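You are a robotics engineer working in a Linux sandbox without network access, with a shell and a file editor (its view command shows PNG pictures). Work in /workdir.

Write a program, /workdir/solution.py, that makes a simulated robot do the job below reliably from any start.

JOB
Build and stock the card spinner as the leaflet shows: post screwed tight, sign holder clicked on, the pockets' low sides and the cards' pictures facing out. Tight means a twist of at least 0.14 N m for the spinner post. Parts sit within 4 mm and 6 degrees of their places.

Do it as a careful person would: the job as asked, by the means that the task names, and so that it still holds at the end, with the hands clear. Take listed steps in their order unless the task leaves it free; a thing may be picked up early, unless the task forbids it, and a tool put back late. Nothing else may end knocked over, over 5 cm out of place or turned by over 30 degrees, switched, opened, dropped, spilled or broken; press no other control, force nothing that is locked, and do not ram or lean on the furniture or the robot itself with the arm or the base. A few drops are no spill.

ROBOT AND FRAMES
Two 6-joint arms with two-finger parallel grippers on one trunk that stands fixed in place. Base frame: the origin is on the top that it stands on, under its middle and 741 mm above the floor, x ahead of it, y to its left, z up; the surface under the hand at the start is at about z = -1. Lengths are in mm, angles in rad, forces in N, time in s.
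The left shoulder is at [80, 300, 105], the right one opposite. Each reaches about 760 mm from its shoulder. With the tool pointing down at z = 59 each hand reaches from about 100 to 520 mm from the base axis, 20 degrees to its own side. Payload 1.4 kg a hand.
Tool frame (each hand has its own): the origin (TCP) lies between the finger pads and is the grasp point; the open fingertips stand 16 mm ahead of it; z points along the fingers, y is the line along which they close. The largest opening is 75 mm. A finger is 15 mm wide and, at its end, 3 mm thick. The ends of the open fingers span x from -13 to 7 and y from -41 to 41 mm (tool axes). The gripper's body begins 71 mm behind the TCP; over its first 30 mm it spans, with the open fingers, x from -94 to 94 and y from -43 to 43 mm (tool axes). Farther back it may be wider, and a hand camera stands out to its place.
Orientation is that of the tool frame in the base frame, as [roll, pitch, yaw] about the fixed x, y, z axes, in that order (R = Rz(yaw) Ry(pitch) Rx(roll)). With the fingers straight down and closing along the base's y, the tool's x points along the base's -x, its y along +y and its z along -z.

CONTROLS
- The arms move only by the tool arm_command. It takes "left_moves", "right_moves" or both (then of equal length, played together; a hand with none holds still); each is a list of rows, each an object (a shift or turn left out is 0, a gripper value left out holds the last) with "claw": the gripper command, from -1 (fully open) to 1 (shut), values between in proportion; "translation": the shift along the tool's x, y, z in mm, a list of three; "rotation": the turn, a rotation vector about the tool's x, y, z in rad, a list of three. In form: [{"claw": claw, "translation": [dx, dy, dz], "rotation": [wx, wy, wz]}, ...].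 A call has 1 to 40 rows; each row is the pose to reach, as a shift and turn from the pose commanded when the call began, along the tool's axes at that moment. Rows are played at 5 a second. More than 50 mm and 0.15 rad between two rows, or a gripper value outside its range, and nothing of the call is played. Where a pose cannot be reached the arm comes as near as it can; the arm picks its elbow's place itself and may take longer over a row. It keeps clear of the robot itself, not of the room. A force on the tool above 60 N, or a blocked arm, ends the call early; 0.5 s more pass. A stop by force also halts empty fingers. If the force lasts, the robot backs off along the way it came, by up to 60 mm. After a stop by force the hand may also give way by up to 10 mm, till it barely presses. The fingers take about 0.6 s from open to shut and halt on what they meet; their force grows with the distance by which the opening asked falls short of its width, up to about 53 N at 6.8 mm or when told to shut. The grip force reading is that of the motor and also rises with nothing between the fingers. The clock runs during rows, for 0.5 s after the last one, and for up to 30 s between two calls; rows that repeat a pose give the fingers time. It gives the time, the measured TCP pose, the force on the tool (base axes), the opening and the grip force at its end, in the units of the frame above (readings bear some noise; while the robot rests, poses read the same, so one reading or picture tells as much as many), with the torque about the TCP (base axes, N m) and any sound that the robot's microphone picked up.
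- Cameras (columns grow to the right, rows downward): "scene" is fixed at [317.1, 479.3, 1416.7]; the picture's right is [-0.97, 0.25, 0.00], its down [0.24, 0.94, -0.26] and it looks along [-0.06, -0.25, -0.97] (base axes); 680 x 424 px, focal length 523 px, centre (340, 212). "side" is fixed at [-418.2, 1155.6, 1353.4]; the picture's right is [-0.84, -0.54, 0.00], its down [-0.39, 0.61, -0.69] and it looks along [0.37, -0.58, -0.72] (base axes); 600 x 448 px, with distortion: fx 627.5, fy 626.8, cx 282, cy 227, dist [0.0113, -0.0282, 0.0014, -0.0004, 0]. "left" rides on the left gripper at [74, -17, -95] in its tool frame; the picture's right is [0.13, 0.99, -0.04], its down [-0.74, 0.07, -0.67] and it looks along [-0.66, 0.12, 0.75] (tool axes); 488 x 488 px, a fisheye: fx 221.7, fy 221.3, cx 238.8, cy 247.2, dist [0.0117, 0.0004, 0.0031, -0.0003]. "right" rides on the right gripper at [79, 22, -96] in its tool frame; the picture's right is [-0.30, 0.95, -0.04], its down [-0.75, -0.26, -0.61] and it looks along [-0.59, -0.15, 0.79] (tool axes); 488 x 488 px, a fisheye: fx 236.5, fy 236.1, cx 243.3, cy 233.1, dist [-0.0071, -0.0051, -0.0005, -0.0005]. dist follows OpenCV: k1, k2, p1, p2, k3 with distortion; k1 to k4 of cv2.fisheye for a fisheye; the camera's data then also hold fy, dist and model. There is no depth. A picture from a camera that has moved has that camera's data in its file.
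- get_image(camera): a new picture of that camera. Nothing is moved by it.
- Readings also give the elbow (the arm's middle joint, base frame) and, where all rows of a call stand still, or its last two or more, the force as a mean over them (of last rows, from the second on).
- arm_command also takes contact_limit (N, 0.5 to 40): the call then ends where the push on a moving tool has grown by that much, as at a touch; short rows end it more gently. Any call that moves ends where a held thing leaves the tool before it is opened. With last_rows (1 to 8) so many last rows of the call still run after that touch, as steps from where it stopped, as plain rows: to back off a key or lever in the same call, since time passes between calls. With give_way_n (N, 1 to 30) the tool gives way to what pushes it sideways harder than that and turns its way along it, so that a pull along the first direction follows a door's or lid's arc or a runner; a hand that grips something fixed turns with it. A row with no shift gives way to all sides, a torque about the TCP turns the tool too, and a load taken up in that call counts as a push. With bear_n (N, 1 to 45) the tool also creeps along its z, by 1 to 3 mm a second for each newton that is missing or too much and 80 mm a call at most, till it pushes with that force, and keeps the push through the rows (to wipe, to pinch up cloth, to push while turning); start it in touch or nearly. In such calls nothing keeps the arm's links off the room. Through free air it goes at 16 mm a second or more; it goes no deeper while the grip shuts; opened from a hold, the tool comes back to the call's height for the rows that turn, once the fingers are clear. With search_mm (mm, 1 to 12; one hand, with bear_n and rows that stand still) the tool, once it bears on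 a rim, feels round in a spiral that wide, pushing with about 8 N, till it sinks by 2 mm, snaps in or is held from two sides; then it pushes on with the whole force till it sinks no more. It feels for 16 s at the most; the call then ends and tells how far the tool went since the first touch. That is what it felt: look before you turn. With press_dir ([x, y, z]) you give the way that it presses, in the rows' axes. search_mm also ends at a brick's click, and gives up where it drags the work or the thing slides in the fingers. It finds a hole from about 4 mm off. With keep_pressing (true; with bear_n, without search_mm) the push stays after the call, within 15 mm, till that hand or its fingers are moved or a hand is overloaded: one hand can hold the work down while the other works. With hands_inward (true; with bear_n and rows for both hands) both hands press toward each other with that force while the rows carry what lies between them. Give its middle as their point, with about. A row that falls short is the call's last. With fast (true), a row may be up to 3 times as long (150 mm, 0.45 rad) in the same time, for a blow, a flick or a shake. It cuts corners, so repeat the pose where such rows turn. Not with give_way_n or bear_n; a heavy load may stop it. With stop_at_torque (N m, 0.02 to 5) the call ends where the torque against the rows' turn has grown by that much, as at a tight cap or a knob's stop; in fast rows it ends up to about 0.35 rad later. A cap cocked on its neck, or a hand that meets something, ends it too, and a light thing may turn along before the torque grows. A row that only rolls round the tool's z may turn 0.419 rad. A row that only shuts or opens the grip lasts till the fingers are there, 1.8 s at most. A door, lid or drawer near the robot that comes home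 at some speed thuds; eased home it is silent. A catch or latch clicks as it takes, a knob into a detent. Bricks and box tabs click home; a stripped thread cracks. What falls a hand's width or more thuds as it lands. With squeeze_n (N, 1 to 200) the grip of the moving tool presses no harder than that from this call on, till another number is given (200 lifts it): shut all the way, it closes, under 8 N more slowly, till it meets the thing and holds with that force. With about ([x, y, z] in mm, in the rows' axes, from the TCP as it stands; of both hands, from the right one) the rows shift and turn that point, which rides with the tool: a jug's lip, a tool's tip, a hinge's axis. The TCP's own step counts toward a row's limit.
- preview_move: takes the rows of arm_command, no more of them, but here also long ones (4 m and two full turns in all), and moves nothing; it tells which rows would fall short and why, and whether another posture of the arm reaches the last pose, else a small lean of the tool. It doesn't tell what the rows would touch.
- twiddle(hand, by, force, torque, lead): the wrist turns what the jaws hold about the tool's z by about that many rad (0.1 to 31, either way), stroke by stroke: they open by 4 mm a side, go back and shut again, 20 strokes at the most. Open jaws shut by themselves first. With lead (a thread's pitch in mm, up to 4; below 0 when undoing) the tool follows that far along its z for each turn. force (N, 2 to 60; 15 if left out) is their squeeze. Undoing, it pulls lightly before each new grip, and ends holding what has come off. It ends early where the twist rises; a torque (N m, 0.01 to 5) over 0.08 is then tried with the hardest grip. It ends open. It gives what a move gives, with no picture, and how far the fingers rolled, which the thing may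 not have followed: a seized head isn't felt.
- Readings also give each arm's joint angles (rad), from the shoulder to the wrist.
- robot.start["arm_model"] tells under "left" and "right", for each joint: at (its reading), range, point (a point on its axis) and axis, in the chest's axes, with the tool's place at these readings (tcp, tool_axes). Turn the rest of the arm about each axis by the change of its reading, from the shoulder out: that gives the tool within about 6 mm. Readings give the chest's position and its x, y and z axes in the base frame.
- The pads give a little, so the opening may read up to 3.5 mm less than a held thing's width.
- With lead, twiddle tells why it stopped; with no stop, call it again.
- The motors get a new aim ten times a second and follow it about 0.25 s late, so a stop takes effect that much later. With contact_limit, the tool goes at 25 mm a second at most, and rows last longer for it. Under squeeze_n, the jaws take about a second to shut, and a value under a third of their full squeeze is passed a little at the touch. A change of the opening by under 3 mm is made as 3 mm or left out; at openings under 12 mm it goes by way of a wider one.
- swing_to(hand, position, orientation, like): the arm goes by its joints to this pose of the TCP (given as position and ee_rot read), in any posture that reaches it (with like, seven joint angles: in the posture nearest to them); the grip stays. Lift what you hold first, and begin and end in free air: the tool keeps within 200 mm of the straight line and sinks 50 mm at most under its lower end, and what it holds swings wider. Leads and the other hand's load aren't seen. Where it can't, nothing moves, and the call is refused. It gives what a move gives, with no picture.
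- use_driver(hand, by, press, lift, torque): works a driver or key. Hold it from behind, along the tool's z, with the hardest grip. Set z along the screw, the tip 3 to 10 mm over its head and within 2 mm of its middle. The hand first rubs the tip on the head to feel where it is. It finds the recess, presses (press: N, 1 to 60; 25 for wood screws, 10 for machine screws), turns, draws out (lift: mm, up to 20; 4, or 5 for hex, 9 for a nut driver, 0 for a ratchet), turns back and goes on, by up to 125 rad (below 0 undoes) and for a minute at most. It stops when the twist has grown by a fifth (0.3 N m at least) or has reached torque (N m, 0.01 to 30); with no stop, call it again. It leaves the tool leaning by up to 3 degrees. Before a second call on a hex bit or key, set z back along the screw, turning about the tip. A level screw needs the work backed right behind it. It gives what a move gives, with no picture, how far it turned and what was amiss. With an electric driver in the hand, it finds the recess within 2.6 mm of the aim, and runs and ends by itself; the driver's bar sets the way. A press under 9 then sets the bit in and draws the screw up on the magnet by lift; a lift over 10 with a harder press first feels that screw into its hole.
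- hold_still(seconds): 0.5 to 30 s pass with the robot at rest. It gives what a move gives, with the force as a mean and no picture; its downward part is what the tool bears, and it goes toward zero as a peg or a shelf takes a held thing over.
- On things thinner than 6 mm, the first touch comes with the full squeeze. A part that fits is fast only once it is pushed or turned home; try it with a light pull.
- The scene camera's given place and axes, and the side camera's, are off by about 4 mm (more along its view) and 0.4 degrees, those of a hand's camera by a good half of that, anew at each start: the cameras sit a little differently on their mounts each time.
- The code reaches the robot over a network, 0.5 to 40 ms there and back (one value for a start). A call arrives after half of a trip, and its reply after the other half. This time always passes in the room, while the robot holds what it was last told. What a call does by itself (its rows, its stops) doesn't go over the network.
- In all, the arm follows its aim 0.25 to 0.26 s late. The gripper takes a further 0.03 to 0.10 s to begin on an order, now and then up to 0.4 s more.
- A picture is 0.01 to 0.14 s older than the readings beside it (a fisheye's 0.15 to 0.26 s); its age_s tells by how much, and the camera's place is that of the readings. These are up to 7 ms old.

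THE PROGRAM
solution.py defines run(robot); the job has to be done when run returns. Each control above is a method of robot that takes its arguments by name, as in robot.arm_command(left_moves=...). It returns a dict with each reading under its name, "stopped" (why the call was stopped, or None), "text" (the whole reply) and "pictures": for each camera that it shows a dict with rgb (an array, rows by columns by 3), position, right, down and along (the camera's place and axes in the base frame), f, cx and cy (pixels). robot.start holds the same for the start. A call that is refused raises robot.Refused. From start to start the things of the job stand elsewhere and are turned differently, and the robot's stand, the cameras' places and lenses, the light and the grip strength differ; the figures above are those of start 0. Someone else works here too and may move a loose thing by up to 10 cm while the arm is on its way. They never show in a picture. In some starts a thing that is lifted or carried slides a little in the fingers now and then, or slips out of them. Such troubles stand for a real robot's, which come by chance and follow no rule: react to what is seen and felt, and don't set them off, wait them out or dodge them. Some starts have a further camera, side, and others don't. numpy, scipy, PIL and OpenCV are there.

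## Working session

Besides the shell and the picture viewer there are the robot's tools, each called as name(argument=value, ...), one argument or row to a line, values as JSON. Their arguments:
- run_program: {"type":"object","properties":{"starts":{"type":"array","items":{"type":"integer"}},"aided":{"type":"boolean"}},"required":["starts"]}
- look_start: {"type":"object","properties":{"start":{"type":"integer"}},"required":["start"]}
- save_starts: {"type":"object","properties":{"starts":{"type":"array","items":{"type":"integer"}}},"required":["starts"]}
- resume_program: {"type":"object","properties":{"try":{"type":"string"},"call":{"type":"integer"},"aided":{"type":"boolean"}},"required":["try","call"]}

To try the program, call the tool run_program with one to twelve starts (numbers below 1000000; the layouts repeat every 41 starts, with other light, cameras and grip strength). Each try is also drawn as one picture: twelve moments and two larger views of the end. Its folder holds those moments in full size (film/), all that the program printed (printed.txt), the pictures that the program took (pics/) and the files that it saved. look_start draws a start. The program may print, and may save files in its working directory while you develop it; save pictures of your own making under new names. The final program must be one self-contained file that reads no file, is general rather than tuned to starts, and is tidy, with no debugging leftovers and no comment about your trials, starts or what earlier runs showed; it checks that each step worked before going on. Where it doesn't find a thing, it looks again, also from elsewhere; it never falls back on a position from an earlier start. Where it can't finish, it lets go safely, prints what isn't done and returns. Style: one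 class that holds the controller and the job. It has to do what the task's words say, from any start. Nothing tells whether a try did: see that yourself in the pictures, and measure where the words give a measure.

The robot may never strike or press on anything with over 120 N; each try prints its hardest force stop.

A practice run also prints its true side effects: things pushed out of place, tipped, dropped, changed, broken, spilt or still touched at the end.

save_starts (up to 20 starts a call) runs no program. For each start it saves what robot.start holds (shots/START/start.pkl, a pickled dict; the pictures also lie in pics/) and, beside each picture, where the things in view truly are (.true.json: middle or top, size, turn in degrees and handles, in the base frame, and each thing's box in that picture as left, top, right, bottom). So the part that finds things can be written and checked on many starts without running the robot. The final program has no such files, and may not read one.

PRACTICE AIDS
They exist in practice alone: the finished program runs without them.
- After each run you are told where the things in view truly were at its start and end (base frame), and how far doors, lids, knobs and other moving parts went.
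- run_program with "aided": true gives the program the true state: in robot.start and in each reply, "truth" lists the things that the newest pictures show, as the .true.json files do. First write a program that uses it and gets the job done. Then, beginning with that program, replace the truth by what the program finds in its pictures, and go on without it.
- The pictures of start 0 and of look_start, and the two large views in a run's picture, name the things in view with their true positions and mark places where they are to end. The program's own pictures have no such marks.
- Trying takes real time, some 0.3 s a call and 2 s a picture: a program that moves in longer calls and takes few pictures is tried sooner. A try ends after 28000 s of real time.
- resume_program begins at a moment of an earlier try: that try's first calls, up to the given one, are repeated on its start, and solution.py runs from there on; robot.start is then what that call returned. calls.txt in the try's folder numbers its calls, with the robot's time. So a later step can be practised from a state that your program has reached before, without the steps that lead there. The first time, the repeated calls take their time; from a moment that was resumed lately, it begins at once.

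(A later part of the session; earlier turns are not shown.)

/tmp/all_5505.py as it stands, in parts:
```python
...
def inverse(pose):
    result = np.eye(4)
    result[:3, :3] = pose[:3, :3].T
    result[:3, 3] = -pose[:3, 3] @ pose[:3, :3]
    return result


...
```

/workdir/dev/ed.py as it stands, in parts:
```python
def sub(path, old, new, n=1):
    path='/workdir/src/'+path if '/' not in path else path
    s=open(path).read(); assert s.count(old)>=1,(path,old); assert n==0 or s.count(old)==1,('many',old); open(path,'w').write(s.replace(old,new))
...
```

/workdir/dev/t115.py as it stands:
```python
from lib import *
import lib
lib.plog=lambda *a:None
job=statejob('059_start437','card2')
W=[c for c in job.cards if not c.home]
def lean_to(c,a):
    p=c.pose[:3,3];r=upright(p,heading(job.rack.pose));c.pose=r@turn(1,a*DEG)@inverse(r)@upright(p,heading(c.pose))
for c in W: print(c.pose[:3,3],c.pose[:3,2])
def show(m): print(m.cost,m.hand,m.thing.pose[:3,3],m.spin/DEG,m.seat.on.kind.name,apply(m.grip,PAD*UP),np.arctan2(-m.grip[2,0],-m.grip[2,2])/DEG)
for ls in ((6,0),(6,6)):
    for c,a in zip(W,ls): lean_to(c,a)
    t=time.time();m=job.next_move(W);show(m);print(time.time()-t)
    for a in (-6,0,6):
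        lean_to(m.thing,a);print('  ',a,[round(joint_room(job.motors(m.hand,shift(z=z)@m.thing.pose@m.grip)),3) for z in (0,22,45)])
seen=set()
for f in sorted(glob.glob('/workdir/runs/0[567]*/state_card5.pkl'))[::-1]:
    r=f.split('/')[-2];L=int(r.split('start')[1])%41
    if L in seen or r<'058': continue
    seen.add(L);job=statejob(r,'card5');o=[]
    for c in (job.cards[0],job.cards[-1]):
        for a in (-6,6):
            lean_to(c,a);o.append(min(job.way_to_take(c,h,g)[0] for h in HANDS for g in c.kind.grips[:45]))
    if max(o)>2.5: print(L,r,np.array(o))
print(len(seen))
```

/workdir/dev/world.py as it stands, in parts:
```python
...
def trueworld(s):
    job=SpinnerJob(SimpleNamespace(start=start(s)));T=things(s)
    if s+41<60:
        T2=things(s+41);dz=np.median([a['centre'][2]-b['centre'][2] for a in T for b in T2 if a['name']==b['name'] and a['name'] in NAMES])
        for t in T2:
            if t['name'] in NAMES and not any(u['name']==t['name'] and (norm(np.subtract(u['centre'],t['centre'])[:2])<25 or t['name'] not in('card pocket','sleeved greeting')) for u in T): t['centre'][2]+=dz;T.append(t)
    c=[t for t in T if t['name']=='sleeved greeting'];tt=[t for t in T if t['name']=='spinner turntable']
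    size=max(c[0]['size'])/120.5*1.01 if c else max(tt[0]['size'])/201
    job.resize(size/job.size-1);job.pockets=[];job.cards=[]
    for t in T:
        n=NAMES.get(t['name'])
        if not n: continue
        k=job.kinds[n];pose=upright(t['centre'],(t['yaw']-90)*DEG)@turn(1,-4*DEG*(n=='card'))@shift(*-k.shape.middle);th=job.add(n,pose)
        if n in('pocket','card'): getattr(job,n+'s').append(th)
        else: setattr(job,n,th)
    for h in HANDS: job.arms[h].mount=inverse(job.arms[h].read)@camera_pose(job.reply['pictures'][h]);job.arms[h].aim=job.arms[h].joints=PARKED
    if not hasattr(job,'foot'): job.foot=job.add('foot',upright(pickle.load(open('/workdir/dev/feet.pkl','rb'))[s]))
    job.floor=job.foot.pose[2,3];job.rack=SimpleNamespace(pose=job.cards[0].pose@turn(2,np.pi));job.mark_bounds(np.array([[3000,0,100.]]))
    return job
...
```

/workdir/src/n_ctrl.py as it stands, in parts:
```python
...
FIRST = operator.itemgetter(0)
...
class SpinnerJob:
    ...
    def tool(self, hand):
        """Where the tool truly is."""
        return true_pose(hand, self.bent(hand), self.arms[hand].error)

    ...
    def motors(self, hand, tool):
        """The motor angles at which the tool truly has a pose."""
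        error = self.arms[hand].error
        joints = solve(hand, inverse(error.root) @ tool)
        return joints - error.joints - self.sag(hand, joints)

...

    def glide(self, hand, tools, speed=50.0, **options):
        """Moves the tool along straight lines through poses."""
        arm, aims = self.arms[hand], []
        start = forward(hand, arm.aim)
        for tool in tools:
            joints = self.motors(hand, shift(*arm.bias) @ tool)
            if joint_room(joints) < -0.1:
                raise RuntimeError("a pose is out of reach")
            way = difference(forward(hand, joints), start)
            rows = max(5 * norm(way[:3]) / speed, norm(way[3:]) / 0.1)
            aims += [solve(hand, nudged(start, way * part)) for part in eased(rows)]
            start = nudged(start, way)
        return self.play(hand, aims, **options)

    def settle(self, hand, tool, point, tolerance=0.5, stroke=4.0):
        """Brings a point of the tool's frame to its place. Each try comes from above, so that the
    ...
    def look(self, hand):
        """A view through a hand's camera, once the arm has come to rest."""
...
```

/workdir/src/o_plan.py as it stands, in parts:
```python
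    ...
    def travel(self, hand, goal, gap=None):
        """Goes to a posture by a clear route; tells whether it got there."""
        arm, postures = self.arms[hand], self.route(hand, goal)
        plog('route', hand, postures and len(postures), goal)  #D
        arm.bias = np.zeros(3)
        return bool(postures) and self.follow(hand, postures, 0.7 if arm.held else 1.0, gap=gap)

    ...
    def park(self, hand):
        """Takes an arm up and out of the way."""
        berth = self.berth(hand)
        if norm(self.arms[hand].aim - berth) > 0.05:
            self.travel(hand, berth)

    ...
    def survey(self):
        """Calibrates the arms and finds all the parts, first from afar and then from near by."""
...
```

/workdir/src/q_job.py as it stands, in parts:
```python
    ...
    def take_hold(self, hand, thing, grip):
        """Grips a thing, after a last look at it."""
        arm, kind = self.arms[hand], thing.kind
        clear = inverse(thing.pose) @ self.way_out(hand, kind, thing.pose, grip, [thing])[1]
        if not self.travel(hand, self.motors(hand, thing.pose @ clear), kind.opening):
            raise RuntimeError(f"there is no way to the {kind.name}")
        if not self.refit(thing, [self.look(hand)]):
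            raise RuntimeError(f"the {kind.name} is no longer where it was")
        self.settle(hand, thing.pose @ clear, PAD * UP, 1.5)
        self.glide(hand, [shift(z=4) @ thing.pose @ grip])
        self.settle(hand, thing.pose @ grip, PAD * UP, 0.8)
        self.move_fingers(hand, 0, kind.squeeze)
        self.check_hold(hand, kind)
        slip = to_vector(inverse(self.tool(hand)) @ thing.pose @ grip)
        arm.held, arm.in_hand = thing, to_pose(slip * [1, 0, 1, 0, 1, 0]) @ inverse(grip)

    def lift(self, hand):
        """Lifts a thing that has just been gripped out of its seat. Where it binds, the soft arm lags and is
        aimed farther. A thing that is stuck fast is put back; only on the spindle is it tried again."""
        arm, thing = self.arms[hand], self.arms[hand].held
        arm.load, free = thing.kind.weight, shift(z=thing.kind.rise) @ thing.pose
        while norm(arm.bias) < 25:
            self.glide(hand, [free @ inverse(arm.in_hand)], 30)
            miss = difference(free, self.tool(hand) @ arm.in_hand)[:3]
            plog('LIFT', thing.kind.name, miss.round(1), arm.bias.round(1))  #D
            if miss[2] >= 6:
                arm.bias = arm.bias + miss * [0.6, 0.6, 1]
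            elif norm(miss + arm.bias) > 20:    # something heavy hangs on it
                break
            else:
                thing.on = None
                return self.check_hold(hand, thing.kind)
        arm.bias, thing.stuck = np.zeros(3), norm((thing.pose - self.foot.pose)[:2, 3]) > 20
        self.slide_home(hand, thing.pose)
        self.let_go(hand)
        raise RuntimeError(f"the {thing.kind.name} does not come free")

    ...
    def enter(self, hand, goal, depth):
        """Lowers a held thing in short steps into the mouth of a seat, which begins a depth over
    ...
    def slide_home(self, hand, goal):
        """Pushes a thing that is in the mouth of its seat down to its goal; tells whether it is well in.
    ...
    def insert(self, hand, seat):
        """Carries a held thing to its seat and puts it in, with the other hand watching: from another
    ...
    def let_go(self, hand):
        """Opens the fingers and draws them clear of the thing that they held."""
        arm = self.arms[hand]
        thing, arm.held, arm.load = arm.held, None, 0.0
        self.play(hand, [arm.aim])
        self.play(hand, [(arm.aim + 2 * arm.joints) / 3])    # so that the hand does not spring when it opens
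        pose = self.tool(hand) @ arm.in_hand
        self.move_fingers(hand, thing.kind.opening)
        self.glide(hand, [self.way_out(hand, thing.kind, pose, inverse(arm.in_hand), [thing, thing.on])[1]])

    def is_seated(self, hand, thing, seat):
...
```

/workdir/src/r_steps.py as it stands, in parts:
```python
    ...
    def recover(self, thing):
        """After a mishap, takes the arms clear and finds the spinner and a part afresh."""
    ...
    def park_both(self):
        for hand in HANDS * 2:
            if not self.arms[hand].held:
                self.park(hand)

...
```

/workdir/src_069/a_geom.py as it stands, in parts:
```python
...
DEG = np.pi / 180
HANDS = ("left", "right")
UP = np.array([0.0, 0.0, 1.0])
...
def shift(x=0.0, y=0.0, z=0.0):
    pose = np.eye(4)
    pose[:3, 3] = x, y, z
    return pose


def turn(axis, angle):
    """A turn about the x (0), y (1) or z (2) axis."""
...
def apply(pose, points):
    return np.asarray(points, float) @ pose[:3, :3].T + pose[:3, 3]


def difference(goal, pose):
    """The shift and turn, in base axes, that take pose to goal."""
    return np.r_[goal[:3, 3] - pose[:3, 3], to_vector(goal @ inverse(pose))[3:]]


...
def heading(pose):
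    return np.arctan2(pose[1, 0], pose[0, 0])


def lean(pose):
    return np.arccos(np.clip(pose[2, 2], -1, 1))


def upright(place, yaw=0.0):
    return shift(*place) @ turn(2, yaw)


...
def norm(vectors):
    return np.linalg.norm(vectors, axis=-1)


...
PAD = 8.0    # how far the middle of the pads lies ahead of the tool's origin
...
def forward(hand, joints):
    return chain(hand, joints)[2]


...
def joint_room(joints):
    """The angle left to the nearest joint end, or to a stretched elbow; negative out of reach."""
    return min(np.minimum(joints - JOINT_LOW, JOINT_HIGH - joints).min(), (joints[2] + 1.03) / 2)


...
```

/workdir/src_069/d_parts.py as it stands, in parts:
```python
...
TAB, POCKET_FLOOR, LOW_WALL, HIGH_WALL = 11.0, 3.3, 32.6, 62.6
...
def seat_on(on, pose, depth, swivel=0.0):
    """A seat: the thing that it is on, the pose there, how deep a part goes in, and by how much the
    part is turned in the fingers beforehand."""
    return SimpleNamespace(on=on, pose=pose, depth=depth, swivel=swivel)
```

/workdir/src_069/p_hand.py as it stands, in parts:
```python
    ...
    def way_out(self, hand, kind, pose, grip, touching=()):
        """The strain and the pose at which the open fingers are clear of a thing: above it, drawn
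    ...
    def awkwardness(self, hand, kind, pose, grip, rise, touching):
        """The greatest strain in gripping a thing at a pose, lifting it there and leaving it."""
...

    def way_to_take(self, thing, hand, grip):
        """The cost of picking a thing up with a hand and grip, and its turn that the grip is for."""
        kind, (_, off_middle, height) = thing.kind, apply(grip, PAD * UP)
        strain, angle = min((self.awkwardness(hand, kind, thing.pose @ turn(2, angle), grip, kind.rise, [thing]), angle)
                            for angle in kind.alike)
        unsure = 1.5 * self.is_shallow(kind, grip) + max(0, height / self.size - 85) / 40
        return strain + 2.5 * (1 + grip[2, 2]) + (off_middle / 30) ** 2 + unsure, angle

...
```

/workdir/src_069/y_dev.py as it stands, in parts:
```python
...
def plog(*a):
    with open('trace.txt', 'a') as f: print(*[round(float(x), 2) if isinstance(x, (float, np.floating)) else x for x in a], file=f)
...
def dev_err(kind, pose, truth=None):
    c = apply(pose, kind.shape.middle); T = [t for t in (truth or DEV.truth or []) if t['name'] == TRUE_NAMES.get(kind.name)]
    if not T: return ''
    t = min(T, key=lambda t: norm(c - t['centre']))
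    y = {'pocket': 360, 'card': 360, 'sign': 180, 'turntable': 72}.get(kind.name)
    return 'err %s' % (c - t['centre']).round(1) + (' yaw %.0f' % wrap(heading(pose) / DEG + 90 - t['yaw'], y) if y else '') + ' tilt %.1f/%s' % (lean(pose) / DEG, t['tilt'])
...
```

```bash
cd /workdir && cp -r src src_072 && python3 - <<'E'
import sys
sys.path.insert(0,'/workdir/dev')
from ed import *
sub('p_hand.py','''    def way_to_take(self, thing, hand, grip):
''','''    def pose_to_grip(self, thing, hand, grip):
        """The awkwardness of taking a thing by a grip, and the thing's pose for it: as it stands, or
        pushed upright if it is a card that leans in the rack."""
        kind, poses = thing.kind, [(0.0, thing.pose)]
        if kind.name == "card" and thing.on is self.rack and lean(thing.pose) > DEG:
            poses.append((1.5, upright(thing.pose[:3, 3], heading(thing.pose))))
        return min(((toil + self.awkwardness(hand, kind, pose, grip, kind.rise, [thing]), pose)
                    for toil, pose in poses), key=FIRST)

    def way_to_take(self, thing, hand, grip):
''')
sub('p_hand.py','''        strain, angle = min((self.awkwardness(hand, kind, thing.pose @ turn(2, angle), grip, kind.rise, [thing]), angle)
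                            for angle in kind.alike)
''','''        strain, angle = min((self.pose_to_grip(thing, hand, turn(2, angle) @ grip)[0], angle) for angle in kind.alike)
''')
sub('q_job.py','''        arm, kind = self.arms[hand], thing.kind
        clear = inverse(thing.pose) @ self.way_out(hand, kind, thing.pose, grip, [thing])[1]
        if not self.travel(hand, self.motors(hand, thing.pose @ clear), kind.opening):
''','''        arm, kind, pose = self.arms[hand], thing.kind, self.pose_to_grip(thing, hand, grip)[1]
        clear = inverse(pose) @ self.way_out(hand, kind, pose, grip, [thing])[1]
        if not self.travel(hand, self.motors(hand, pose @ clear), kind.opening):
''')
sub('q_job.py','''        self.settle(hand, thing.pose @ clear, PAD * UP, 1.5)
        self.glide(hand, [shift(z=4) @ thing.pose @ grip])
        self.settle(hand, thing.pose @ grip, PAD * UP, 0.8)
''','''        pose = self.pose_to_grip(thing, hand, grip)[1]
        over, astride = (shift(*apply(thing.pose @ each, PAD * UP) - apply(pose @ each, PAD * UP)) @ pose @ each
                         for each in (clear, grip))
        self.settle(hand, over, PAD * UP, 1.5)
        self.glide(hand, [shift(z=4) @ astride])
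        thing.pose = pose
        self.settle(hand, thing.pose @ grip, PAD * UP, 0.8)
''')
sub('n_ctrl.py','''    def glide(self, hand, tools, speed=50.0, **options):
''','''    def reaches(self, hand, tool):
        """Whether a hand gets to a pose, or nearly."""
        return joint_room(self.motors(hand, shift(*self.arms[hand].bias) @ tool)) >= -0.1

    def glide(self, hand, tools, speed=50.0, **options):
''')
sub('n_ctrl.py','''            joints = self.motors(hand, shift(*arm.bias) @ tool)
            if joint_room(joints) < -0.1:
                raise RuntimeError("a pose is out of reach")
            way = difference(forward(hand, joints), start)
''','''            if not self.reaches(hand, tool):
                raise RuntimeError("a pose is out of reach")
            way = difference(forward(hand, self.motors(hand, shift(*arm.bias) @ tool)), start)
''')
sub('q_job.py','''        aimed farther. A thing that is stuck fast is put back; only on the spindle is it tried again."""''',
'''        aimed farther. What does not come is put back; a loose fit, or one on the spindle, is tried again."""''')
sub('q_job.py','''        while norm(arm.bias) < 25:
''','''        while norm(arm.bias) < 25 and self.reaches(hand, free @ inverse(arm.in_hand)):
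''')
sub('q_job.py','''        arm.bias, thing.stuck = np.zeros(3), norm((thing.pose - self.foot.pose)[:2, 3]) > 20
''','''        arm.bias, thing.stuck = np.zeros(3), not thing.kind.loose and norm((thing.pose - self.foot.pose)[:2, 3]) > 20
''')
sub('q_job.py','''        self.glide(hand, [self.way_out(hand, thing.kind, pose, inverse(arm.in_hand), [thing, thing.on])[1]])
''','''        clear = self.way_out(hand, thing.kind, pose, inverse(arm.in_hand), [thing, thing.on])[1]
        if self.reaches(hand, clear):
            self.glide(hand, [clear])
        else:
            self.park(hand)
''')
E
cat exp/e10.py; cat build.sh; cat src/x_run.py; ls src; grep -n "def lean" -A4 src/a_geom.py; grep -n "def heading" -A4 src/a_geom.py; grep -n "def joint_room" -A5 src/*.py; sed -n 140,330p src/o_plan.py
```

```text
def experiment(job):
    job.survey(); dev_world(job); dev_state(job, 'survey'); job.build()
#!/bin/bash
# build.sh experiment.py [run state] -> dev build ; build.sh -> final build
cd /workdir
if [ -n "$2" ]; then python3 dev/embed.py $2 $3; else echo > exp/blob.py; fi
if [ -n "$1" ]; then cat src/[a-w]_*.py src/y_dev.py exp/blob.py "$1" > solution.py; else cat src/[a-x]_*.py | grep -v '#D$' > solution.py; fi
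python3 -m py_compile solution.py


def run(robot):
    job = SpinnerJob(robot)
    try:
        job.survey()
    except (RuntimeError, robot.Refused) as trouble:
        print(f"Nothing is done: {trouble}.")
        return
    job.build()
a_geom.py
b_shape.py
c_fit.py
d_parts.py
n_ctrl.py
o_plan.py
p_hand.py
q_job.py
r_steps.py
x_run.py
y_dev.py
72:def lean(pose):
73-    return np.arccos(np.clip(pose[2, 2], -1, 1))
74-
75-
76-def upright(place, yaw=0.0):
68:def heading(pose):
69-    return np.arctan2(pose[1, 0], pose[0, 0])
70-
71-
72-def lean(pose):
src/a_geom.py:157:def joint_room(joints):
src/a_geom.py-158-    """The angle left to the nearest joint end, or to a stretched elbow; negative out of reach."""
src/a_geom.py-159-    return min(np.minimum(joints - JOINT_LOW, JOINT_HIGH - joints).min(), (joints[2] + 1.03) / 2)
src/a_geom.py-160-
src/a_geom.py-161-
src/a_geom.py-162-def give(hand, joints, way=-UP):

    def views_around(self, hand, place, count, distance=230):
        views = []
        for _ in range(count):
            if self.aim_camera(hand, place[None], distance, avoid=[view.pose[:3, 3] for view in views]):
                views.append(self.look(hand))
        return views

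    def nearer_hand(self, place):
        return min(HANDS, key=lambda hand: norm(place - ARM_ROOT[hand]))

    def seek(self, kind, views, bodies, centre, extent, growth=0.0, least=0.17):
        """The fit of the likeliest thing of a kind around a place, if the views show one clearly enough."""
        best, best_score, turning = None, least, 0.08 * (len(kind.yaws) * len(kind.attitudes) > 1)
        for pose, response in likely_poses(views, kind, bodies, centre, extent):
            for attitude in kind.attitudes if 0.75 * np.sqrt(response) > best_score else ():
                leaning = 0.07 * (lean(attitude) > DEG)
                spread = [3, 3, 5, leaning, leaning, turning, growth]
                found = fit(views, kind.shape, pose @ attitude, spread, bodies, pose)
                score = found.share * np.sqrt(response) * (1 - leaning)
                if score > best_score and found.share > least + 0.13:
                    best, best_score = found, score
        plog('seek', kind.name, best and (best.pose[:3, 3], round(heading(best.pose) / DEG), round(lean(best.pose) / DEG), round(float(best.share), 2)), best_score)  #D
        return best

    def discover(self, name, views, beside=None, growth=0.0):
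        """Adds the thing of a kind that the views show, beside another thing or else anywhere;
        takes further views if they show none."""
        areas, others = [(beside.pose[:3, 3], (200, 200))] if beside else [], 0.7 * OVERLOOKS[:-1] + 0.3 * REST
        for postures, least in (([], 0.17), (SIDE_LOOKS, 0.16), (others[::2], 0.14), (others[1::2], 0.11)):
            for hand, posture in itertools.product(HANDS, postures):
                self.follow(hand, [REST, posture * MIRROR[hand]])
                views.append(self.look(hand))
                self.follow(hand, [REST])
            for area in areas + [(np.r_[TOP_MIDDLE, self.floor + 4], TOP_EXTENT)]:
                if found := self.seek(self.kinds[name], views, self.bodies(), *area, growth, least):
                    self.resize(found.growth)
                    return self.add(name, righted(found.pose))
        raise RuntimeError(f"the {name} was not found")

    def add(self, name, pose, on=None):
        self.things.append(SimpleNamespace(kind=self.kinds[name], pose=pose, on=on, home=False, stuck=False))
        return self.things[-1]

    def resize(self, growth):
        if abs(growth) > 1e-4:
            self.size *= 1 + growth
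            self.kinds = kit(self.size)
            for thing in self.things:
                thing.kind = self.kinds[thing.kind.name]

    def relocate(self, thing, pose):
        """Gives a thing a new pose; what sits on it goes along."""
        for other in self.things:
            if other.on is thing:
                self.relocate(other, pose @ inverse(thing.pose) @ other.pose)
        thing.pose = pose

    def measure(self, thing, views, spread, poses=None, pivot=None, merit=lambda found: found.share):
        """The best fit of a thing in the nearest views, starting from its pose or from several."""
        views = sorted(views, key=lambda view: norm(view.pose[:3, 3] - thing.pose[:3, 3]))[:14]
        found = [fit(views, thing.kind.shape, pose, spread, self.bodies(thing), pivot)
                 for pose in poses or [thing.pose]]
        dev_fit(self, thing, views, spread, found, pivot)  #D
        return max(found, key=merit)

    def ground(self, thing, views):
        """Measures a loose, upright thing afresh as standing on the top or the board, if it nearly does."""
        drops = thing.pose[2, 3] - np.array([self.floor, self.board.pose[2, 3]])
        poses = [shift(z=-drop) @ thing.pose for drop in drops if abs(drop) < 5]
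        if poses and lean(thing.pose) < DEG:
            thing.pose = self.measure(thing, views, [1.5, 1.5, 0, 0, 0, 0, 0], poses).pose
        return thing

    def mark_bounds(self, cloud):
        """Notes the clutter around the parts, and the zone that the arms keep to, clear of walls."""
        cloud = cloud[cloud[:, 2] > self.floor + 28]
        for shape, pose in self.bodies():
            cloud = cloud[distance_to(shape, apply(inverse(pose), cloud)) > 22]
        cloud = cloud[np.unique((cloud / 6).round(), axis=0, return_index=True)[1]]
        company = KDTree(cloud).query_ball_point(cloud, 70, return_length=True)
        self.clutter = KDTree(cloud[company > (cloud[:, 2] - self.floor) / 25])    # lone high points are mismatches
        back = inverse(self.rack.pose)
        corners = np.vstack([apply(back @ pose, shape.corners) for shape, pose in self.bodies()])[:, :2]
        arms = np.vstack([apply(back, self.balls(hand, joints, OPEN)[0][:LINK_BALLS])
                          for hand in HANDS for joints in (REST, PARKED)])[:, :2]
        self.zone = SimpleNamespace(pose=self.rack.pose,
                                    low=np.minimum(corners.min(0) - [400, 290], arms.min(0) - 95),
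                                    high=np.maximum(corners.max(0) + [200, 290], arms.max(0) + 95))

    def level(self, views):
        """Rights the frame that the arms are calibrated in, till most things stand upright in it,
        and measures them afresh. Gives that turn."""
        for thing in self.things:
            thing.pose = self.measure(thing, views, [3, 3, 3, 0.02, 0.02, 0.02, 0]).pose
        up = unit(np.median([thing.pose[:3, 2] for thing in self.things], 0))
        righting = nudged(self.foot.pose, np.r_[0, 0, 0, np.cross(up, UP)]) @ inverse(self.foot.pose)
        plog('LEVEL', *[thing.pose[:2, 2] / DEG for thing in self.things])  #D
        for arm in self.arms.values():
            arm.error.root = righting @ arm.error.root
        for view in views:
            self.situate(view)
        for thing in self.things:
            thing.pose = righted(righting @ thing.pose)
            thing.pose = self.measure(thing, views, [1.5, 1.5, 1.5, 0, 0, 0.01, 0]).pose
        return righting

    def survey(self):
        """Calibrates the arms and finds all the parts, first from afar and then from near by."""
        views = self.overlook()
        cloud = self.calibrate(views)
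        self.turntable = self.discover("turntable", views, growth=0.04)
        self.foot = self.discover("foot", views)
        self.floor = self.foot.pose[2, 3]
        self.rack = self.discover("full rack", views)
        if (inverse(self.rack.pose) @ self.foot.pose)[1, 3] < 0:    # its cards stand away from the foot
            self.rack.pose = self.rack.pose @ turn(2, np.pi)
        self.post = self.discover("post", views)
        self.mark_bounds(cloud)
        sights = [self.post.pose[:3, 3], self.foot.pose[:3, 3], apply(self.rack.pose, [0, CARD_ROW / 2, 0])]
        self.floor += 70    # till the low parts are known too
        for hand in HANDS:
            for place in sights:
                far = norm(place - ARM_ROOT[hand])
                count = 3 if hand == self.nearer_hand(place) else 2 if far < 650 else 1
                views += self.views_around(hand, place + 40 * UP, count)
            self.park(hand)
        cloud = self.calibrate(views)
        self.resize(self.measure(self.turntable, views, [3, 3, 3, 0.01, 0.01, 0.02, 0.01]).growth)
        cloud = apply(self.level(views), cloud)
        self.floor = self.foot.pose[2, 3]
        self.board = SimpleNamespace(kind=SimpleNamespace(name="board"), on=None,
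                                     pose=shift(*self.turntable.pose[:2, 3], self.post.pose[2, 3]))
        self.holder, self.bearing, self.sign = (self.ground(self.discover(name, views, self.post), views)
                                                for name in ("holder", "bearing", "sign"))
        self.take_stock(views)
        self.mark_bounds(cloud)
        for card in self.cards:
            self.find_picture(card, views)

    def take_stock(self, views):
        """Measures each card in the rack, and each pocket and which way it faces."""
        self.rack.kind = self.kinds["rack"]
        self.pockets, self.cards = (
            [self.add(name, self.rack.pose @ shift(*self.size * np.array([x, y, RACK])), self.rack)
             for x in RACK_PLACES] for name, y in (("pocket", 0), ("card", CARD_ROW)))
        for card in self.cards * 2:
            stand = upright(card.pose[:3, 3], heading(self.rack.pose))
            leans = [stand @ turn(1, angle * DEG) for angle in (-4, 0, 4)]
            card.pose = self.measure(card, views, [1, 1, 0.3, 0, 0.02, 0.01, 0], leans).pose
        for pocket in self.pockets:
            ways = [pocket.pose, pocket.pose @ turn(2, np.pi)]
            pocket.pose = self.measure(pocket, views, [0.7, 0.7, 0.3, 0, 0, 0.01, 0], ways).pose

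    def find_picture(self, card, views):
        """Turns a card's pose so that it faces the way that its picture does, which has a greeting over it.
        While the views leave that in doubt, further ones are taken from either side."""
        across, up = np.meshgrid(np.linspace(-24, 24, 33), np.linspace(CARD - 31, CARD - 5, 19))
        patch = apply(card.pose, self.size * np.dstack([0 * up, across, up]))
        middle, (front, edgewise) = patch.mean((0, 1)), card.pose[:3, :2].T

        def vote(view):
            way = view.pose[:3, 3] - middle
            seen, printed = print_seen(view, patch, (abs(across) < 17) & (up < CARD - 17), self.bodies(card))
            weight = seen ** 2 * max(0, abs(unit(way) @ front) - 0.15) * (250 / max(norm(way), 200)) ** 4
            return weight * np.sign(way @ front) * printed

        votes, nearer = sum(map(vote, views)), self.nearer_hand(middle)
        plog('picture0', votes)  #D
        for hand, side in itertools.product((nearer, OTHER[nearer]), (front, -front)):
            avoid = [middle + 200 * way for way in (edgewise, -edgewise, UP, -side)]
            if abs(votes) < 1.5 and self.aim_camera(hand, patch[0, ::16] + 3 * side, 170, self.bodies(), avoid):
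                views.append(self.look(hand))
                votes += vote(views[-1])
                plog('picture+', hand, unit(views[-1].pose[:3, 3] - middle) @ front, vote(views[-1]))  #D
                self.park(hand)
        plog('picture', votes)  #D
        card.pose = card.pose @ turn(2, np.pi * (votes < 0))

    def trace(self, thing, views, centre, extent):
        """The fit of a thing, with all that it is joined to, where it was or else around a place."""
        shape, bodies = self.as_one(thing)
        kind = SimpleNamespace(**{**vars(thing.kind), "shape": shape})
        if thing is self.turntable and thing.on:
            kind.attitudes = [turn(2, angle * DEG) for angle in range(0, 360, 18)]
        leaning = 0.04 * (thing is not self.foot and not thing.on)
        spread = np.array([4, 4, 4, leaning, leaning, 0.08 * (len(kind.yaws) * len(kind.attitudes) > 1), 0])
        poses = [thing.pose, upright(thing.pose[:3, 3], heading(thing.pose))]
        found = [fit(views, shape, pose, spread, bodies) for pose in poses[:1 + (lean(thing.pose) > DEG)]]
        for each in [kind] + [self.kinds["fallen post"]] * (thing is self.post):
            found += filter(None, [self.seek(each, views, bodies, centre, extent)])
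```

```bash
cd /workdir && grep -n "def dev_err" -A22 src/y_dev.py; grep -n "def tr" -A8 src/y_dev.py; grep -n "def dev_call" -A14 src/y_dev.py; cat dev/tt; sed -n 1,12p dev/lib.py
```

```text
20:def dev_err(kind, pose, truth=None):
21-    c = apply(pose, kind.shape.middle); T = [t for t in (truth or DEV.truth or []) if t['name'] == TRUE_NAMES.get(kind.name)]
22-    if not T: return ''
23-    t = min(T, key=lambda t: norm(c - t['centre']))
24-    y = {'pocket': 360, 'card': 360, 'sign': 180, 'turntable': 72}.get(kind.name)
25-    return 'err %s' % (c - t['centre']).round(1) + (' yaw %.0f' % wrap(heading(pose) / DEG + 90 - t['yaw'], y) if y else '') + ' tilt %.1f/%s' % (lean(pose) / DEG, t['tilt'])
26-def dev_fit(self, thing, views, spread, found, pivot):
27-    b = max(found, key=lambda f: f.share)
28-    plog('fit', len(DEV.extra), thing.kind.name, [v.call for v in views] if len(views) < 5 else len(views), 'share', np.array([f.share for f in found] if len(found) < 6 else [found[0].share, b.share]), b.count, 'd', (b.change[:6] * [1, 1, 1, 57, 57, 57]).round(1), dev_err(thing.kind, b.pose, [t for v in views[:4] for t in v.truth or []]))
29-    DEV.extra.append(dict(name=thing.kind.name, calls=[v.call for v in views], spread=spread, pivot=pivot, start=thing.pose, pose=b.pose, size=self.size, others=[(t.kind.name, t.pose) for t in self.things if t is not thing]))
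30-def dev_world(job):
31-    T = [t for v in DEV.views[-14:] for t in v.truth or []]
32-    for t in job.things: plog('  world', t.kind.name, t.pose[:3, 3].round(1), round(heading(t.pose) / DEG), dev_err(t.kind, t.pose, T))
33-def dev_state(job, tag):
34-    plog('STATE', tag, DEV.calls)
35-    pickle.dump({k: v for k, v in vars(job).items() if k not in ('robot', 'reply')}, open('state_%s.pkl' % tag, 'wb'))
36-def dev_load(job, blob, calls):
37-    import base64, lzma; fresh = job.arms
38-    vars(job).update(pickle.loads(lzma.decompress(base64.b64decode(blob)))); DEV.calls = calls
39-    job.kinds = kit(job.size)
40-    for h, a in job.arms.items(): vars(a).update({**vars(fresh[h]), **vars(a)})
41-    job.note(job.robot.start)
42-    for t in job.things: t.kind = job.kinds[t.kind]; t.pose = to_pose(to_vector(t.pose)); t.home = getattr(t, 'home', job.root(t) is job.foot)
59:def tr(name):
60-    return [(t['centre'], t['yaw'], t['tilt']) for t in DEV.truth or [] if t['name'] == TRUE_NAMES[name]]
61-def peek(job, *names):
62-    job.robot.get_image(camera='side' if 'side' in job.robot.start.get('pictures', {}) else 'scene')
63-    plog('TRUE', *[(n, tr(n)) for n in names])
8:def dev_call(self, h, n):
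9-    d = self.reply; a = self.arms[h]; f = sys._getframe(1); names = []
10-    while f and len(names) < 3:
11-        if f.f_code.co_name not in ('play',): names.append(f.f_code.co_name)
12-        f = f.f_back
13-    ex = [l for l in d['text'].split('\n') if not l.startswith(('left_', 'right_', 'time_s', 'chest', 'left joints', 'right joints'))]
14-    tag = '<'.join(names[:2])
15-    if tag != 'glide<settle' or ex: plog(' ', DEV.calls, h[0], tag, n, self.tool(h)[:3, 3].round(1), 'lag', (a.read[:3, 3] - forward(h, a.aim)[:3, 3]).round(1), 'F', np.round(d[h + '_force']).astype(int), 'Tz', d[h + '_torque'][2], 'gap', d[h + '_finger_gap'], d[h + '_grip_force'], 't', d['time_s'], *ex)
16-    DEV.log.append((tag, h, a.aim.copy(), a.joints.copy(), {k: v for k, v in d.items() if k not in ('pictures', 'truth')}))
17-def dev_view(self, v):
18-    self.situate(v); v.call = DEV.calls; v.truth = DEV.truth; DEV.views.append(SimpleNamespace(**{k: getattr(v, k) for k in ('hand', 'lens', 'mount', 'joints', 'stance', 'pose', 'call', 'truth')}))
19-TRUE_NAMES = {'foot': 'spinner foot', 'bearing': 'thrust bearing', 'turntable': 'spinner turntable', 'post': 'spinner post', 'holder': 'sign holder', 'sign': 'oval sign', 'pocket': 'card pocket', 'card': 'sleeved greeting', 'stocked card': 'sleeved greeting'}
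20-def dev_err(kind, pose, truth=None):
21-    c = apply(pose, kind.shape.middle); T = [t for t in (truth or DEV.truth or []) if t['name'] == TRUE_NAMES.get(kind.name)]
22-    if not T: return ''
#!/bin/bash
# tt run [grep pattern] : compact trace
grep -E "${2:-.}" runs/$1*/trace.txt | sed -E 's/np.float64//g; s/\.0([, ])/\1/g; s/ +/ /g; s/^runs.[0-9]*_start//; s/.trace.txt//' | tr -d "()[]'," | sed -E 's/ +/ /g' | cut -c1-${3:-170}
import sys,pickle,time,glob
import os
_s=''.join(open(_f).read() for _f in sorted(glob.glob('/workdir/src/[a-w]_*.py')));_p='/tmp/all_%d.py'%os.getpid();open(_p,'w').write(_s);exec(compile(_s,_p,'exec'))
from cam import grid
np.set_printoptions(precision=2,suppress=True,linewidth=190)
def loadrun(run,calls=None,prep=True):
    run=glob.glob(f'/workdir/runs/{run}')[0]
    d=pickle.load(open(run+'/log.pkl','rb'));V=[];job=d['job']=fakejob(d)
    F=sorted((int(f.split('/')[-1].split('_')[0]),f) for f in glob.glob(run+'/pics/*.png') if 'left' in f or 'right' in f)[-len(d['views']):]
    for v,(_,f) in zip(d['views'],F):
        if calls and not calls[0]<=v['call']<=calls[1]: continue
        v=SimpleNamespace(**v);v.rgb=cv2.imread(f)[...,::-1].copy()
```

```bash
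cd /workdir && cat > exp/e73.py <<'E'
def experiment(job):
    job.survey(); job.park_both()
    real = job.awkwardness
    for card, side in ((job.cards[0], 1), (job.cards[-1], -1), (job.cards[2], 1)):
        def best():
            c, h, g = min(((job.way_to_take(card, h, g)[0], h, g) for h in HANDS for g in card.kind.grips), key=FIRST)
            plog('XX plan', c, h, apply(g, PAD * UP).round()); return h, g
        try:
            job.awkwardness = real
            hand, grip = best()
            job.take_hold(hand, card, grip)
            stand = upright(card.pose[:3, 3], heading(card.pose))
            g = inverse(job.arms[hand].in_hand)
            job.glide(hand, [stand @ turn(1, side * 6 * DEG) @ g], 20)
            job.let_go(hand)
            card.pose = stand
            job.look(hand); plog('XX leaned', dev_err(card.kind, card.pose))
            job.awkwardness = lambda h, k, p, *a: real(h, k, p, *a) + 10 * (lean(p) > DEG)
            job.take_hold(hand, card, grip)
            job.look(hand); plog('XX gripped', dev_err(card.kind, job.tool(hand) @ job.arms[hand].in_hand), job.arms[hand].gap)
            job.lift(hand)
            job.look(hand); plog('XX lifted', dev_err(card.kind, job.tool(hand) @ job.arms[hand].in_hand), job.arms[hand].gap)
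            job.awkwardness = real
            seat = seat_on(job.rack, inverse(job.rack.pose) @ stand, job.size * TAB)
            ok = job.enter(hand, stand, seat.depth) and job.slide_home(hand, stand)
            card.pose, card.on = stand, job.rack
            job.let_go(hand); plog('XX back', ok); job.park_both()
        except RuntimeError as e:
            plog('XX ERR', e); job.recover(card)
E
./build.sh exp/e73.py && cd dev && timeout 100 python3 t115.py
```

```text
[ 400.14 -247.82    6.8 ] [0.08 0.02 1.  ]
5.013513291012355 right [ 400.14 -247.82    6.8 ] -84.0 pocket [ 0.    0.   71.58] 24.000000000000014
31.162842988967896
   -6 [np.float64(0.39), np.float64(0.304), np.float64(0.213)]
   0 [np.float64(0.243), np.float64(0.157), np.float64(0.065)]
   6 [np.float64(0.091), np.float64(0.004), np.float64(-0.092)]
5.013506902396618 right [ 400.14 -247.82    6.8 ] -84.0 pocket [ 0.    0.   71.58] 24.000000000000014
29.465609788894653
   -6 [np.float64(0.39), np.float64(0.304), np.float64(0.213)]
   0 [np.float64(0.243), np.float64(0.157), np.float64(0.065)]
   6 [np.float64(0.091), np.float64(0.004), np.float64(-0.092)]
3 071_start618 [0.51 1.51 3.1  2.03]
2 071_start617 [0.8  1.15 1.62 2.8 ]
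1 071_start616 [0.7  1.74 2.86 1.53]
0 071_start615 [0.47 1.13 3.72 3.72]
40 071_start614 [0.87 0.84 2.72 1.05]
39 071_start613 [0.79 1.67 2.68 1.62]
38 071_start612 [0.44 1.49 3.27 2.38]
37 071_start611 [0.53 1.02 3.17 2.68]
18 070_start1002 [0.63 1.9  2.74 1.48]
29 068_start562 [0.84 1.25 2.33 2.82]
10 068_start543 [0.66 1.01 1.75 3.55]
34 067_start526 [0.94 3.08 0.38 1.98]
4 067_start496 [0.64 1.86 2.61 1.95]
26 064_start518 [0.77 2.52 1.57 3.33]
22 064_start514 [2.09 3.19 0.3  1.74]
11 064_start503 [0.58 1.71 1.64 2.5 ]
13 062_start505 [0.55 2.02 2.72 1.5 ]
12 061_start463 [0.44 1.03 3.38 1.71]
27 059_start437 [1.11 1.69 4.03 4.03]
16 059_start426 [0.63 1.   3.68 1.81]
5 059_start415 [2.8   inf 0.7  1.01]
39
```

run_program(
  starts=[1011,620],
  aided=true,
)

```text
start 1011: the simulator could not run this start; take another

start 620: the simulator could not run this start; take another
```

```bash
cd /workdir; df -h /workdir /tmp | cat; free -m; ls -t runs | head -4; du -sh runs; ps aux --sort=-%mem | head -5 | cut -c1-150
```

```text
Filesystem      Size  Used Avail Use% Mounted on
/dev/vda        252G   16G   66G  20% /
/dev/vda        252G   16G   66G  20% /
               total        used        free      shared  buff/cache   available
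Mem:            3984         403        3502          13         375        3581
Swap:              0           0           0
072_start1018
072_start1011
072_start1012
072_start1010
14G	runs
USER       PID %CPU %MEM    VSZ   RSS TTY      STAT START   TIME COMMAND
root         1  0.5  0.3  67724 15932 ?        S<Ll Jan04  11:34 /process_api --firecracker-init --addr 0.0.0.0:2024 --max-ws-buffer-size 32768 --bloc
agent    12529  0.0  0.1   7112  4232 ?        R    19:53   0:00 ps aux --sort=-%mem
agent      451  0.0  0.0   6092  3584 ?        Ss   Jan04   0:01 bash /dev/fd/3
```

run_program(
  starts=[642,661],
  aided=true,
)

```text
start 642: the program ran to its end; ended at 435 s after 252 calls; force stops 0; side effects: none; picture: runs/074_start642/film.png
truly, at the start (base frame, mm): thrust bearing middle [213.0, 217.0, 7.0], turned -59.0 degrees; spinner turntable middle [253.0, 356.0, 20.0], turned 66.0 degrees; oval sign middle [362.0, 247.0, 31.0], turned -55.0 degrees; card pocket middle [263.0, -176.0, 33.0], turned 103.0 degrees; sleeved greeting middle [282.0, -274.0, 62.0], turned -77.0 degrees; card pocket middle [302.0, -167.0, 33.0], turned 103.0 degrees; sleeved greeting middle [322.0, -264.0, 62.0], turned -77.0 degrees; card pocket middle [342.0, -157.0, 33.0], turned 103.0 degrees; sleeved greeting middle [362.0, -255.0, 62.0], turned -77.0 degrees; card pocket middle [382.0, -148.0, 33.0], turned 103.0 degrees; sleeved greeting middle [408.0, -244.0, 62.0], turned -77.0 degrees; card pocket middle [422.0, -138.0, 33.0], turned 103.0 degrees; sleeved greeting middle [442.0, -236.0, 62.0], turned -77.0 degrees; spinner post middle [328.0, 233.0, 54.0], turned -33.0 degrees; sign holder middle [274.0, 218.0, 16.0], turned -146.0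 degrees; pocket rack middle [353.0, -204.0, 8.0], turned -77.0 degrees
truly, at the end (base frame, mm): thrust bearing middle [213.0, 217.0, 7.0], turned -59.0 degrees; spinner turntable middle [253.0, 356.0, 20.0], turned 66.0 degrees; oval sign middle [362.0, 247.0, 31.0], turned -55.0 degrees; card pocket middle [263.0, -176.0, 33.0], turned 103.0 degrees; sleeved greeting middle [289.0, -276.0, 62.0], turned -77.0 degrees; card pocket middle [303.0, -167.0, 33.0], turned 103.0 degrees; sleeved greeting middle [322.0, -264.0, 62.0], turned -77.0 degrees; card pocket middle [342.0, -157.0, 33.0], turned 103.0 degrees; sleeved greeting middle [367.0, -253.0, 62.0], turned -77.0 degrees; card pocket middle [382.0, -148.0, 33.0], turned 103.0 degrees; sleeved greeting middle [408.0, -244.0, 62.0], turned -77.0 degrees; card pocket middle [422.0, -138.0, 33.0], turned 103.0 degrees; sleeved greeting middle [445.0, -232.0, 62.0], turned -77.0 degrees; spinner post middle [328.0, 233.0, 54.0], turned -33.0 degrees; sign holder middle [274.0, 218.0, 16.0], turned -146.0 degrees; yellow t-shirt middle [166.0, 640.0, 24.0], its own corners (two of the hem, then the upper outer ends) [[176.0, 691.0, -4.0], [183.0, 626.0, -4.0], [202.0, 560.0, -4.0], [116.0, 697.0, -4.0]], the middle of its top edge [162.0, 584.0, 17.0], 20% lying open

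start 661: the program ran to its end; ended at 427 s after 249 calls; force stops 0; side effects: none; picture: runs/074_start661/film.png
truly, at the start (base frame, mm): thrust bearing middle [248.0, 112.0, 14.0], turned -98.0 degrees; spinner turntable middle [368.0, 229.0, 29.0], turned 157.0 degrees; oval sign middle [422.0, 53.0, 42.0], turned 160.0 degrees; card pocket middle [196.0, -231.0, 44.0], turned 79.0 degrees; sleeved greeting middle [171.0, -344.0, 78.0], turned -101.0 degrees; card pocket middle [243.0, -240.0, 44.0], turned 79.0 degrees; sleeved greeting middle [218.0, -353.0, 78.0], turned -101.0 degrees; card pocket middle [289.0, -249.0, 44.0], turned 79.0 degrees; sleeved greeting middle [271.0, -368.0, 78.0], turned -101.0 degrees; card pocket middle [336.0, -258.0, 44.0], turned 79.0 degrees; sleeved greeting middle [311.0, -371.0, 78.0], turned -101.0 degrees; card pocket middle [382.0, -267.0, 44.0], turned 79.0 degrees; sleeved greeting middle [358.0, -379.0, 78.0], turned -101.0 degrees; spinner post middle [347.0, 69.0, 69.0], turned -133.0 degrees; sign holder middle [303.0, 96.0, 24.0], turned -153.0 degrees; tea towel middle [175.0, -643.0, 21.0], its own corners [[153.0, -769.0, 1.0], [229.0, -642.0, 2.0], [166.0, -548.0, 1.0], [69.0, -693.0, 1.0]], 22% lying open
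truly, at the end (base frame, mm): thrust bearing middle [248.0, 112.0, 14.0], turned -98.0 degrees; spinner turntable middle [368.0, 229.0, 29.0], turned 157.0 degrees; oval sign middle [422.0, 53.0, 42.0], turned 160.0 degrees; card pocket middle [196.0, -231.0, 44.0], turned 79.0 degrees; sleeved greeting middle [177.0, -345.0, 78.0], turned -101.0 degrees; card pocket middle [243.0, -240.0, 44.0], turned 79.0 degrees; sleeved greeting middle [218.0, -353.0, 78.0], turned -101.0 degrees; card pocket middle [289.0, -249.0, 44.0], turned 79.0 degrees; sleeved greeting middle [285.0, -371.0, 85.0], turned -101.0 degrees; card pocket middle [336.0, -258.0, 44.0], turned 79.0 degrees; sleeved greeting middle [318.0, -372.0, 78.0], turned -101.0 degrees; card pocket middle [382.0, -267.0, 44.0], turned 79.0 degrees; sleeved greeting middle [357.0, -380.0, 78.0], turned -101.0 degrees; spinner post middle [347.0, 69.0, 69.0], turned -133.0 degrees; sign holder middle [303.0, 96.0, 24.0], turned -153.0 degrees; pocket rack middle [279.0, -304.0, 15.0], turned -101.0 degrees
```

```bash
cd /workdir && dev/tt 074 "XX|REFIT|LIFT|PECK|HOME" 150
```

```text
642:XX plan 0.64 right 0. 0. 89.
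642:REFIT card 0.61 122 0.6
642:XX leaned err 0.7 -1.3 -2.5 yaw -0 tilt 0.0/4
642:REFIT card 0.62 107 3.77
642:XX gripped err -4.1 1.3 -2.5 yaw -0 tilt 0.0/0 2.8
642:LIFT card -0.1 -0.4 3.7 -0.6 0.9 -2.1
642:XX lifted err -4.2 0.8 -3.2 yaw -0 tilt 0.1/0 2.8
642:PECK card 0.0 -1.0 0.6 -0. 2.7 aim 3.68 mouth 9.68
642:HOME -3. -0.3 -0.8 2.43
642:XX back True
642:XX plan 2.58 right 0. 0. 89.
642:REFIT card 0.54 99 3.77
642:XX leaned err -0.5 1.2 -3.4 yaw 0 tilt 0.0/5
642:REFIT card 0.55 96 4.47
642:XX gripped err -3.3 -4.3 -3.4 yaw 0 tilt 0.1/0 2.8
642:LIFT card -1.7 -0.4 2.4 -0. -1. -3.1
642:XX lifted err -2.9 -3.9 -3.8 yaw 0 tilt 0.4/1 2.8
642:PECK card 0.6 0.6 0.1 0.6 2.9 aim 3.68 mouth 9.68
642:HOME -2.7 0.1 -0.4 2.43
642:XX back True
642:XX plan 0.62 right 0. 0. 89.
642:REFIT card 0.63 102 0.29
642:XX leaned err 0.5 -2.2 -2.9 yaw 0 tilt 0.0/5
642:REFIT card 0.68 108 0.57
642:XX gripped err -2.8 -3.8 -3. yaw 0 tilt 0.0/0 2.8
642:LIFT card 0.8 0.3 4.2 -0.6 0.4 -1.6
642:XX lifted err -3.1 -4. -3.2 yaw -0 tilt 0.2/0 2.8
642:PECK card 0.7 0.1 -0. 0.1 0.3 aim 0.68 mouth 9.68
642:HOME -1.7 1. -0.6 2.43
642:XX back True
661:XX plan 1.81 right 0. 0. 93.
661:REFIT card 0.73 100 0.53
661:XX leaned err 0.3 -2.1 -1.1 yaw 0 tilt 0.0/4
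661:REFIT card 0.71 103 0.97
661:XX gripped err -4.9 -1.1 -1.1 yaw -0 tilt 3.4/5 3.1
661:LIFT card 0.3 0.3 1.7 0. 0. 0.
661:XX lifted err -3.6 -0.5 -0.8 yaw -0 tilt 3.5/4 3.1
661:PECK card -0.3 -1.1 0.3 -0.2 2.5 aim 2.2 mouth 11.2
661:HOME 0.7 0.8 0. 2.4
661:XX back True
661:XX plan 0.85 right 0. 0. 103.
661:REFIT card 0.52 128 0.67
661:XX leaned err -7.1 -0.8 -2.1 yaw 0 tilt 0.0/4
661:REFIT card 0.52 74 0.93
661:XX gripped err -3.7 -0.8 -2.1 yaw -0 tilt 0.1/0 3.1
661:LIFT card -0.7 0.3 -0.5 0.6 1.2 1.5
661:XX lifted err -4.2 -0.7 -2.6 yaw -0 tilt 0.2/0 3.1
661:PECK card 0.0 -0.1 0.2 -0.4 4.1 aim 2.2 mouth 11.2
661:HOME -0.5 -0.1 -0.3 2.4
661:XX back True
661:XX plan 1.75 right 0. 0. 103.
661:REFIT card 0.65 89 1.84
661:XX leaned err -2.1 -3.5 -1.5 yaw 0 tilt 0.0/4
661:REFIT card 0.64 143 1.95
661:XX gripped err -3.6 -1.7 -1.1 yaw 0 tilt 0.2/0 3.1
661:LIFT card -0.2 0.1 3.1 -0.1 -1.1 -0.5
661:XX lifted err -4.4 -1.8 -1.3 yaw 0 tilt 0.2/0 3.1
661:PECK card -2.8 0.0 -6.2 0.4 12.5 aim 8.2 mouth 11.2
661:XX back False
```

```bash
cd /workdir && ./build.sh && cp solution.py final_075.py && awk 'length>120' solution.py | wc -l; grep -nE "plog|DEV|dev_|#D|pickle|open\(" solution.py | head; wc -l solution.py; diff final_072.py solution.py; python3 -m pyflakes solution.py 2>/dev/null | head
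```

```text
0
2120 solution.py
935a936,939
>     def reaches(self, hand, tool):
>         """Whether a hand gets to a pose, or nearly."""
>         return joint_room(self.motors(hand, shift(*self.arms[hand].bias) @ tool)) >= -0.1
> 
941,942c945
<             joints = self.motors(hand, shift(*arm.bias) @ tool)
<             if joint_room(joints) < -0.1:
---
>             if not self.reaches(hand, tool):
944c947
<             way = difference(forward(hand, joints), start)
---
>             way = difference(forward(hand, self.motors(hand, shift(*arm.bias) @ tool)), start)
1419a1423,1431
>     def pose_to_grip(self, thing, hand, grip):
>         """The awkwardness of taking a thing by a grip, and the thing's pose for it: as it stands, or
>         pushed upright if it is a card that leans in the rack."""
>         kind, poses = thing.kind, [(0.0, thing.pose)]
>         if kind.name == "card" and thing.on is self.rack and lean(thing.pose) > DEG:
>             poses.append((1.5, upright(thing.pose[:3, 3], heading(thing.pose))))
>         return min(((toil + self.awkwardness(hand, kind, pose, grip, kind.rise, [thing]), pose)
>                     for toil, pose in poses), key=FIRST)
> 
1423,1424c1435
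<         strain, angle = min((self.awkwardness(hand, kind, thing.pose @ turn(2, angle), grip, kind.rise, [thing]), angle)
<                             for angle in kind.alike)
---
>         strain, angle = min((self.pose_to_grip(thing, hand, turn(2, angle) @ grip)[0], angle) for angle in kind.alike)
1641,1643c1652,1654
<         arm, kind = self.arms[hand], thing.kind
<         clear = inverse(thing.pose) @ self.way_out(hand, kind, thing.pose, grip, [thing])[1]
<         if not self.travel(hand, self.motors(hand, thing.pose @ clear), kind.opening):
---
>         arm, kind, pose = self.arms[hand], thing.kind, self.pose_to_grip(thing, hand, grip)[1]
>         clear = inverse(pose) @ self.way_out(hand, kind, pose, grip, [thing])[1]
>         if not self.travel(hand, self.motors(hand, pose @ clear), kind.opening):
1647,1648c1658,1663
<         self.settle(hand, thing.pose @ clear, PAD * UP, 1.5)
<         self.glide(hand, [shift(z=4) @ thing.pose @ grip])
---
>         pose = self.pose_to_grip(thing, hand, grip)[1]
>         over, astride = (shift(*apply(thing.pose @ each, PAD * UP) - apply(pose @ each, PAD * UP)) @ pose @ each
>                          for each in (clear, grip))
>         self.settle(hand, over, PAD * UP, 1.5)
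>         self.glide(hand, [shift(z=4) @ astride])
>         thing.pose = pose
1657c1672
<         aimed farther. A thing that is stuck fast is put back; only on the spindle is it tried again."""
---
>         aimed farther. What does not come is put back; a loose fit, or one on the spindle, is tried again."""
1660c1675
<         while norm(arm.bias) < 25:
---
>         while norm(arm.bias) < 25 and self.reaches(hand, free @ inverse(arm.in_hand)):
1670c1685
<         arm.bias, thing.stuck = np.zeros(3), norm((thing.pose - self.foot.pose)[:2, 3]) > 20
---
>         arm.bias, thing.stuck = np.zeros(3), not thing.kind.loose and norm((thing.pose - self.foot.pose)[:2, 3]) > 20
1843c1858,1862
<         self.glide(hand, [self.way_out(hand, thing.kind, pose, inverse(arm.in_hand), [thing, thing.on])[1]])
---
>         clear = self.way_out(hand, thing.kind, pose, inverse(arm.in_hand), [thing, thing.on])[1]
>         if self.reaches(hand, clear):
>             self.glide(hand, [clear])
>         else:
>             self.park(hand)
```

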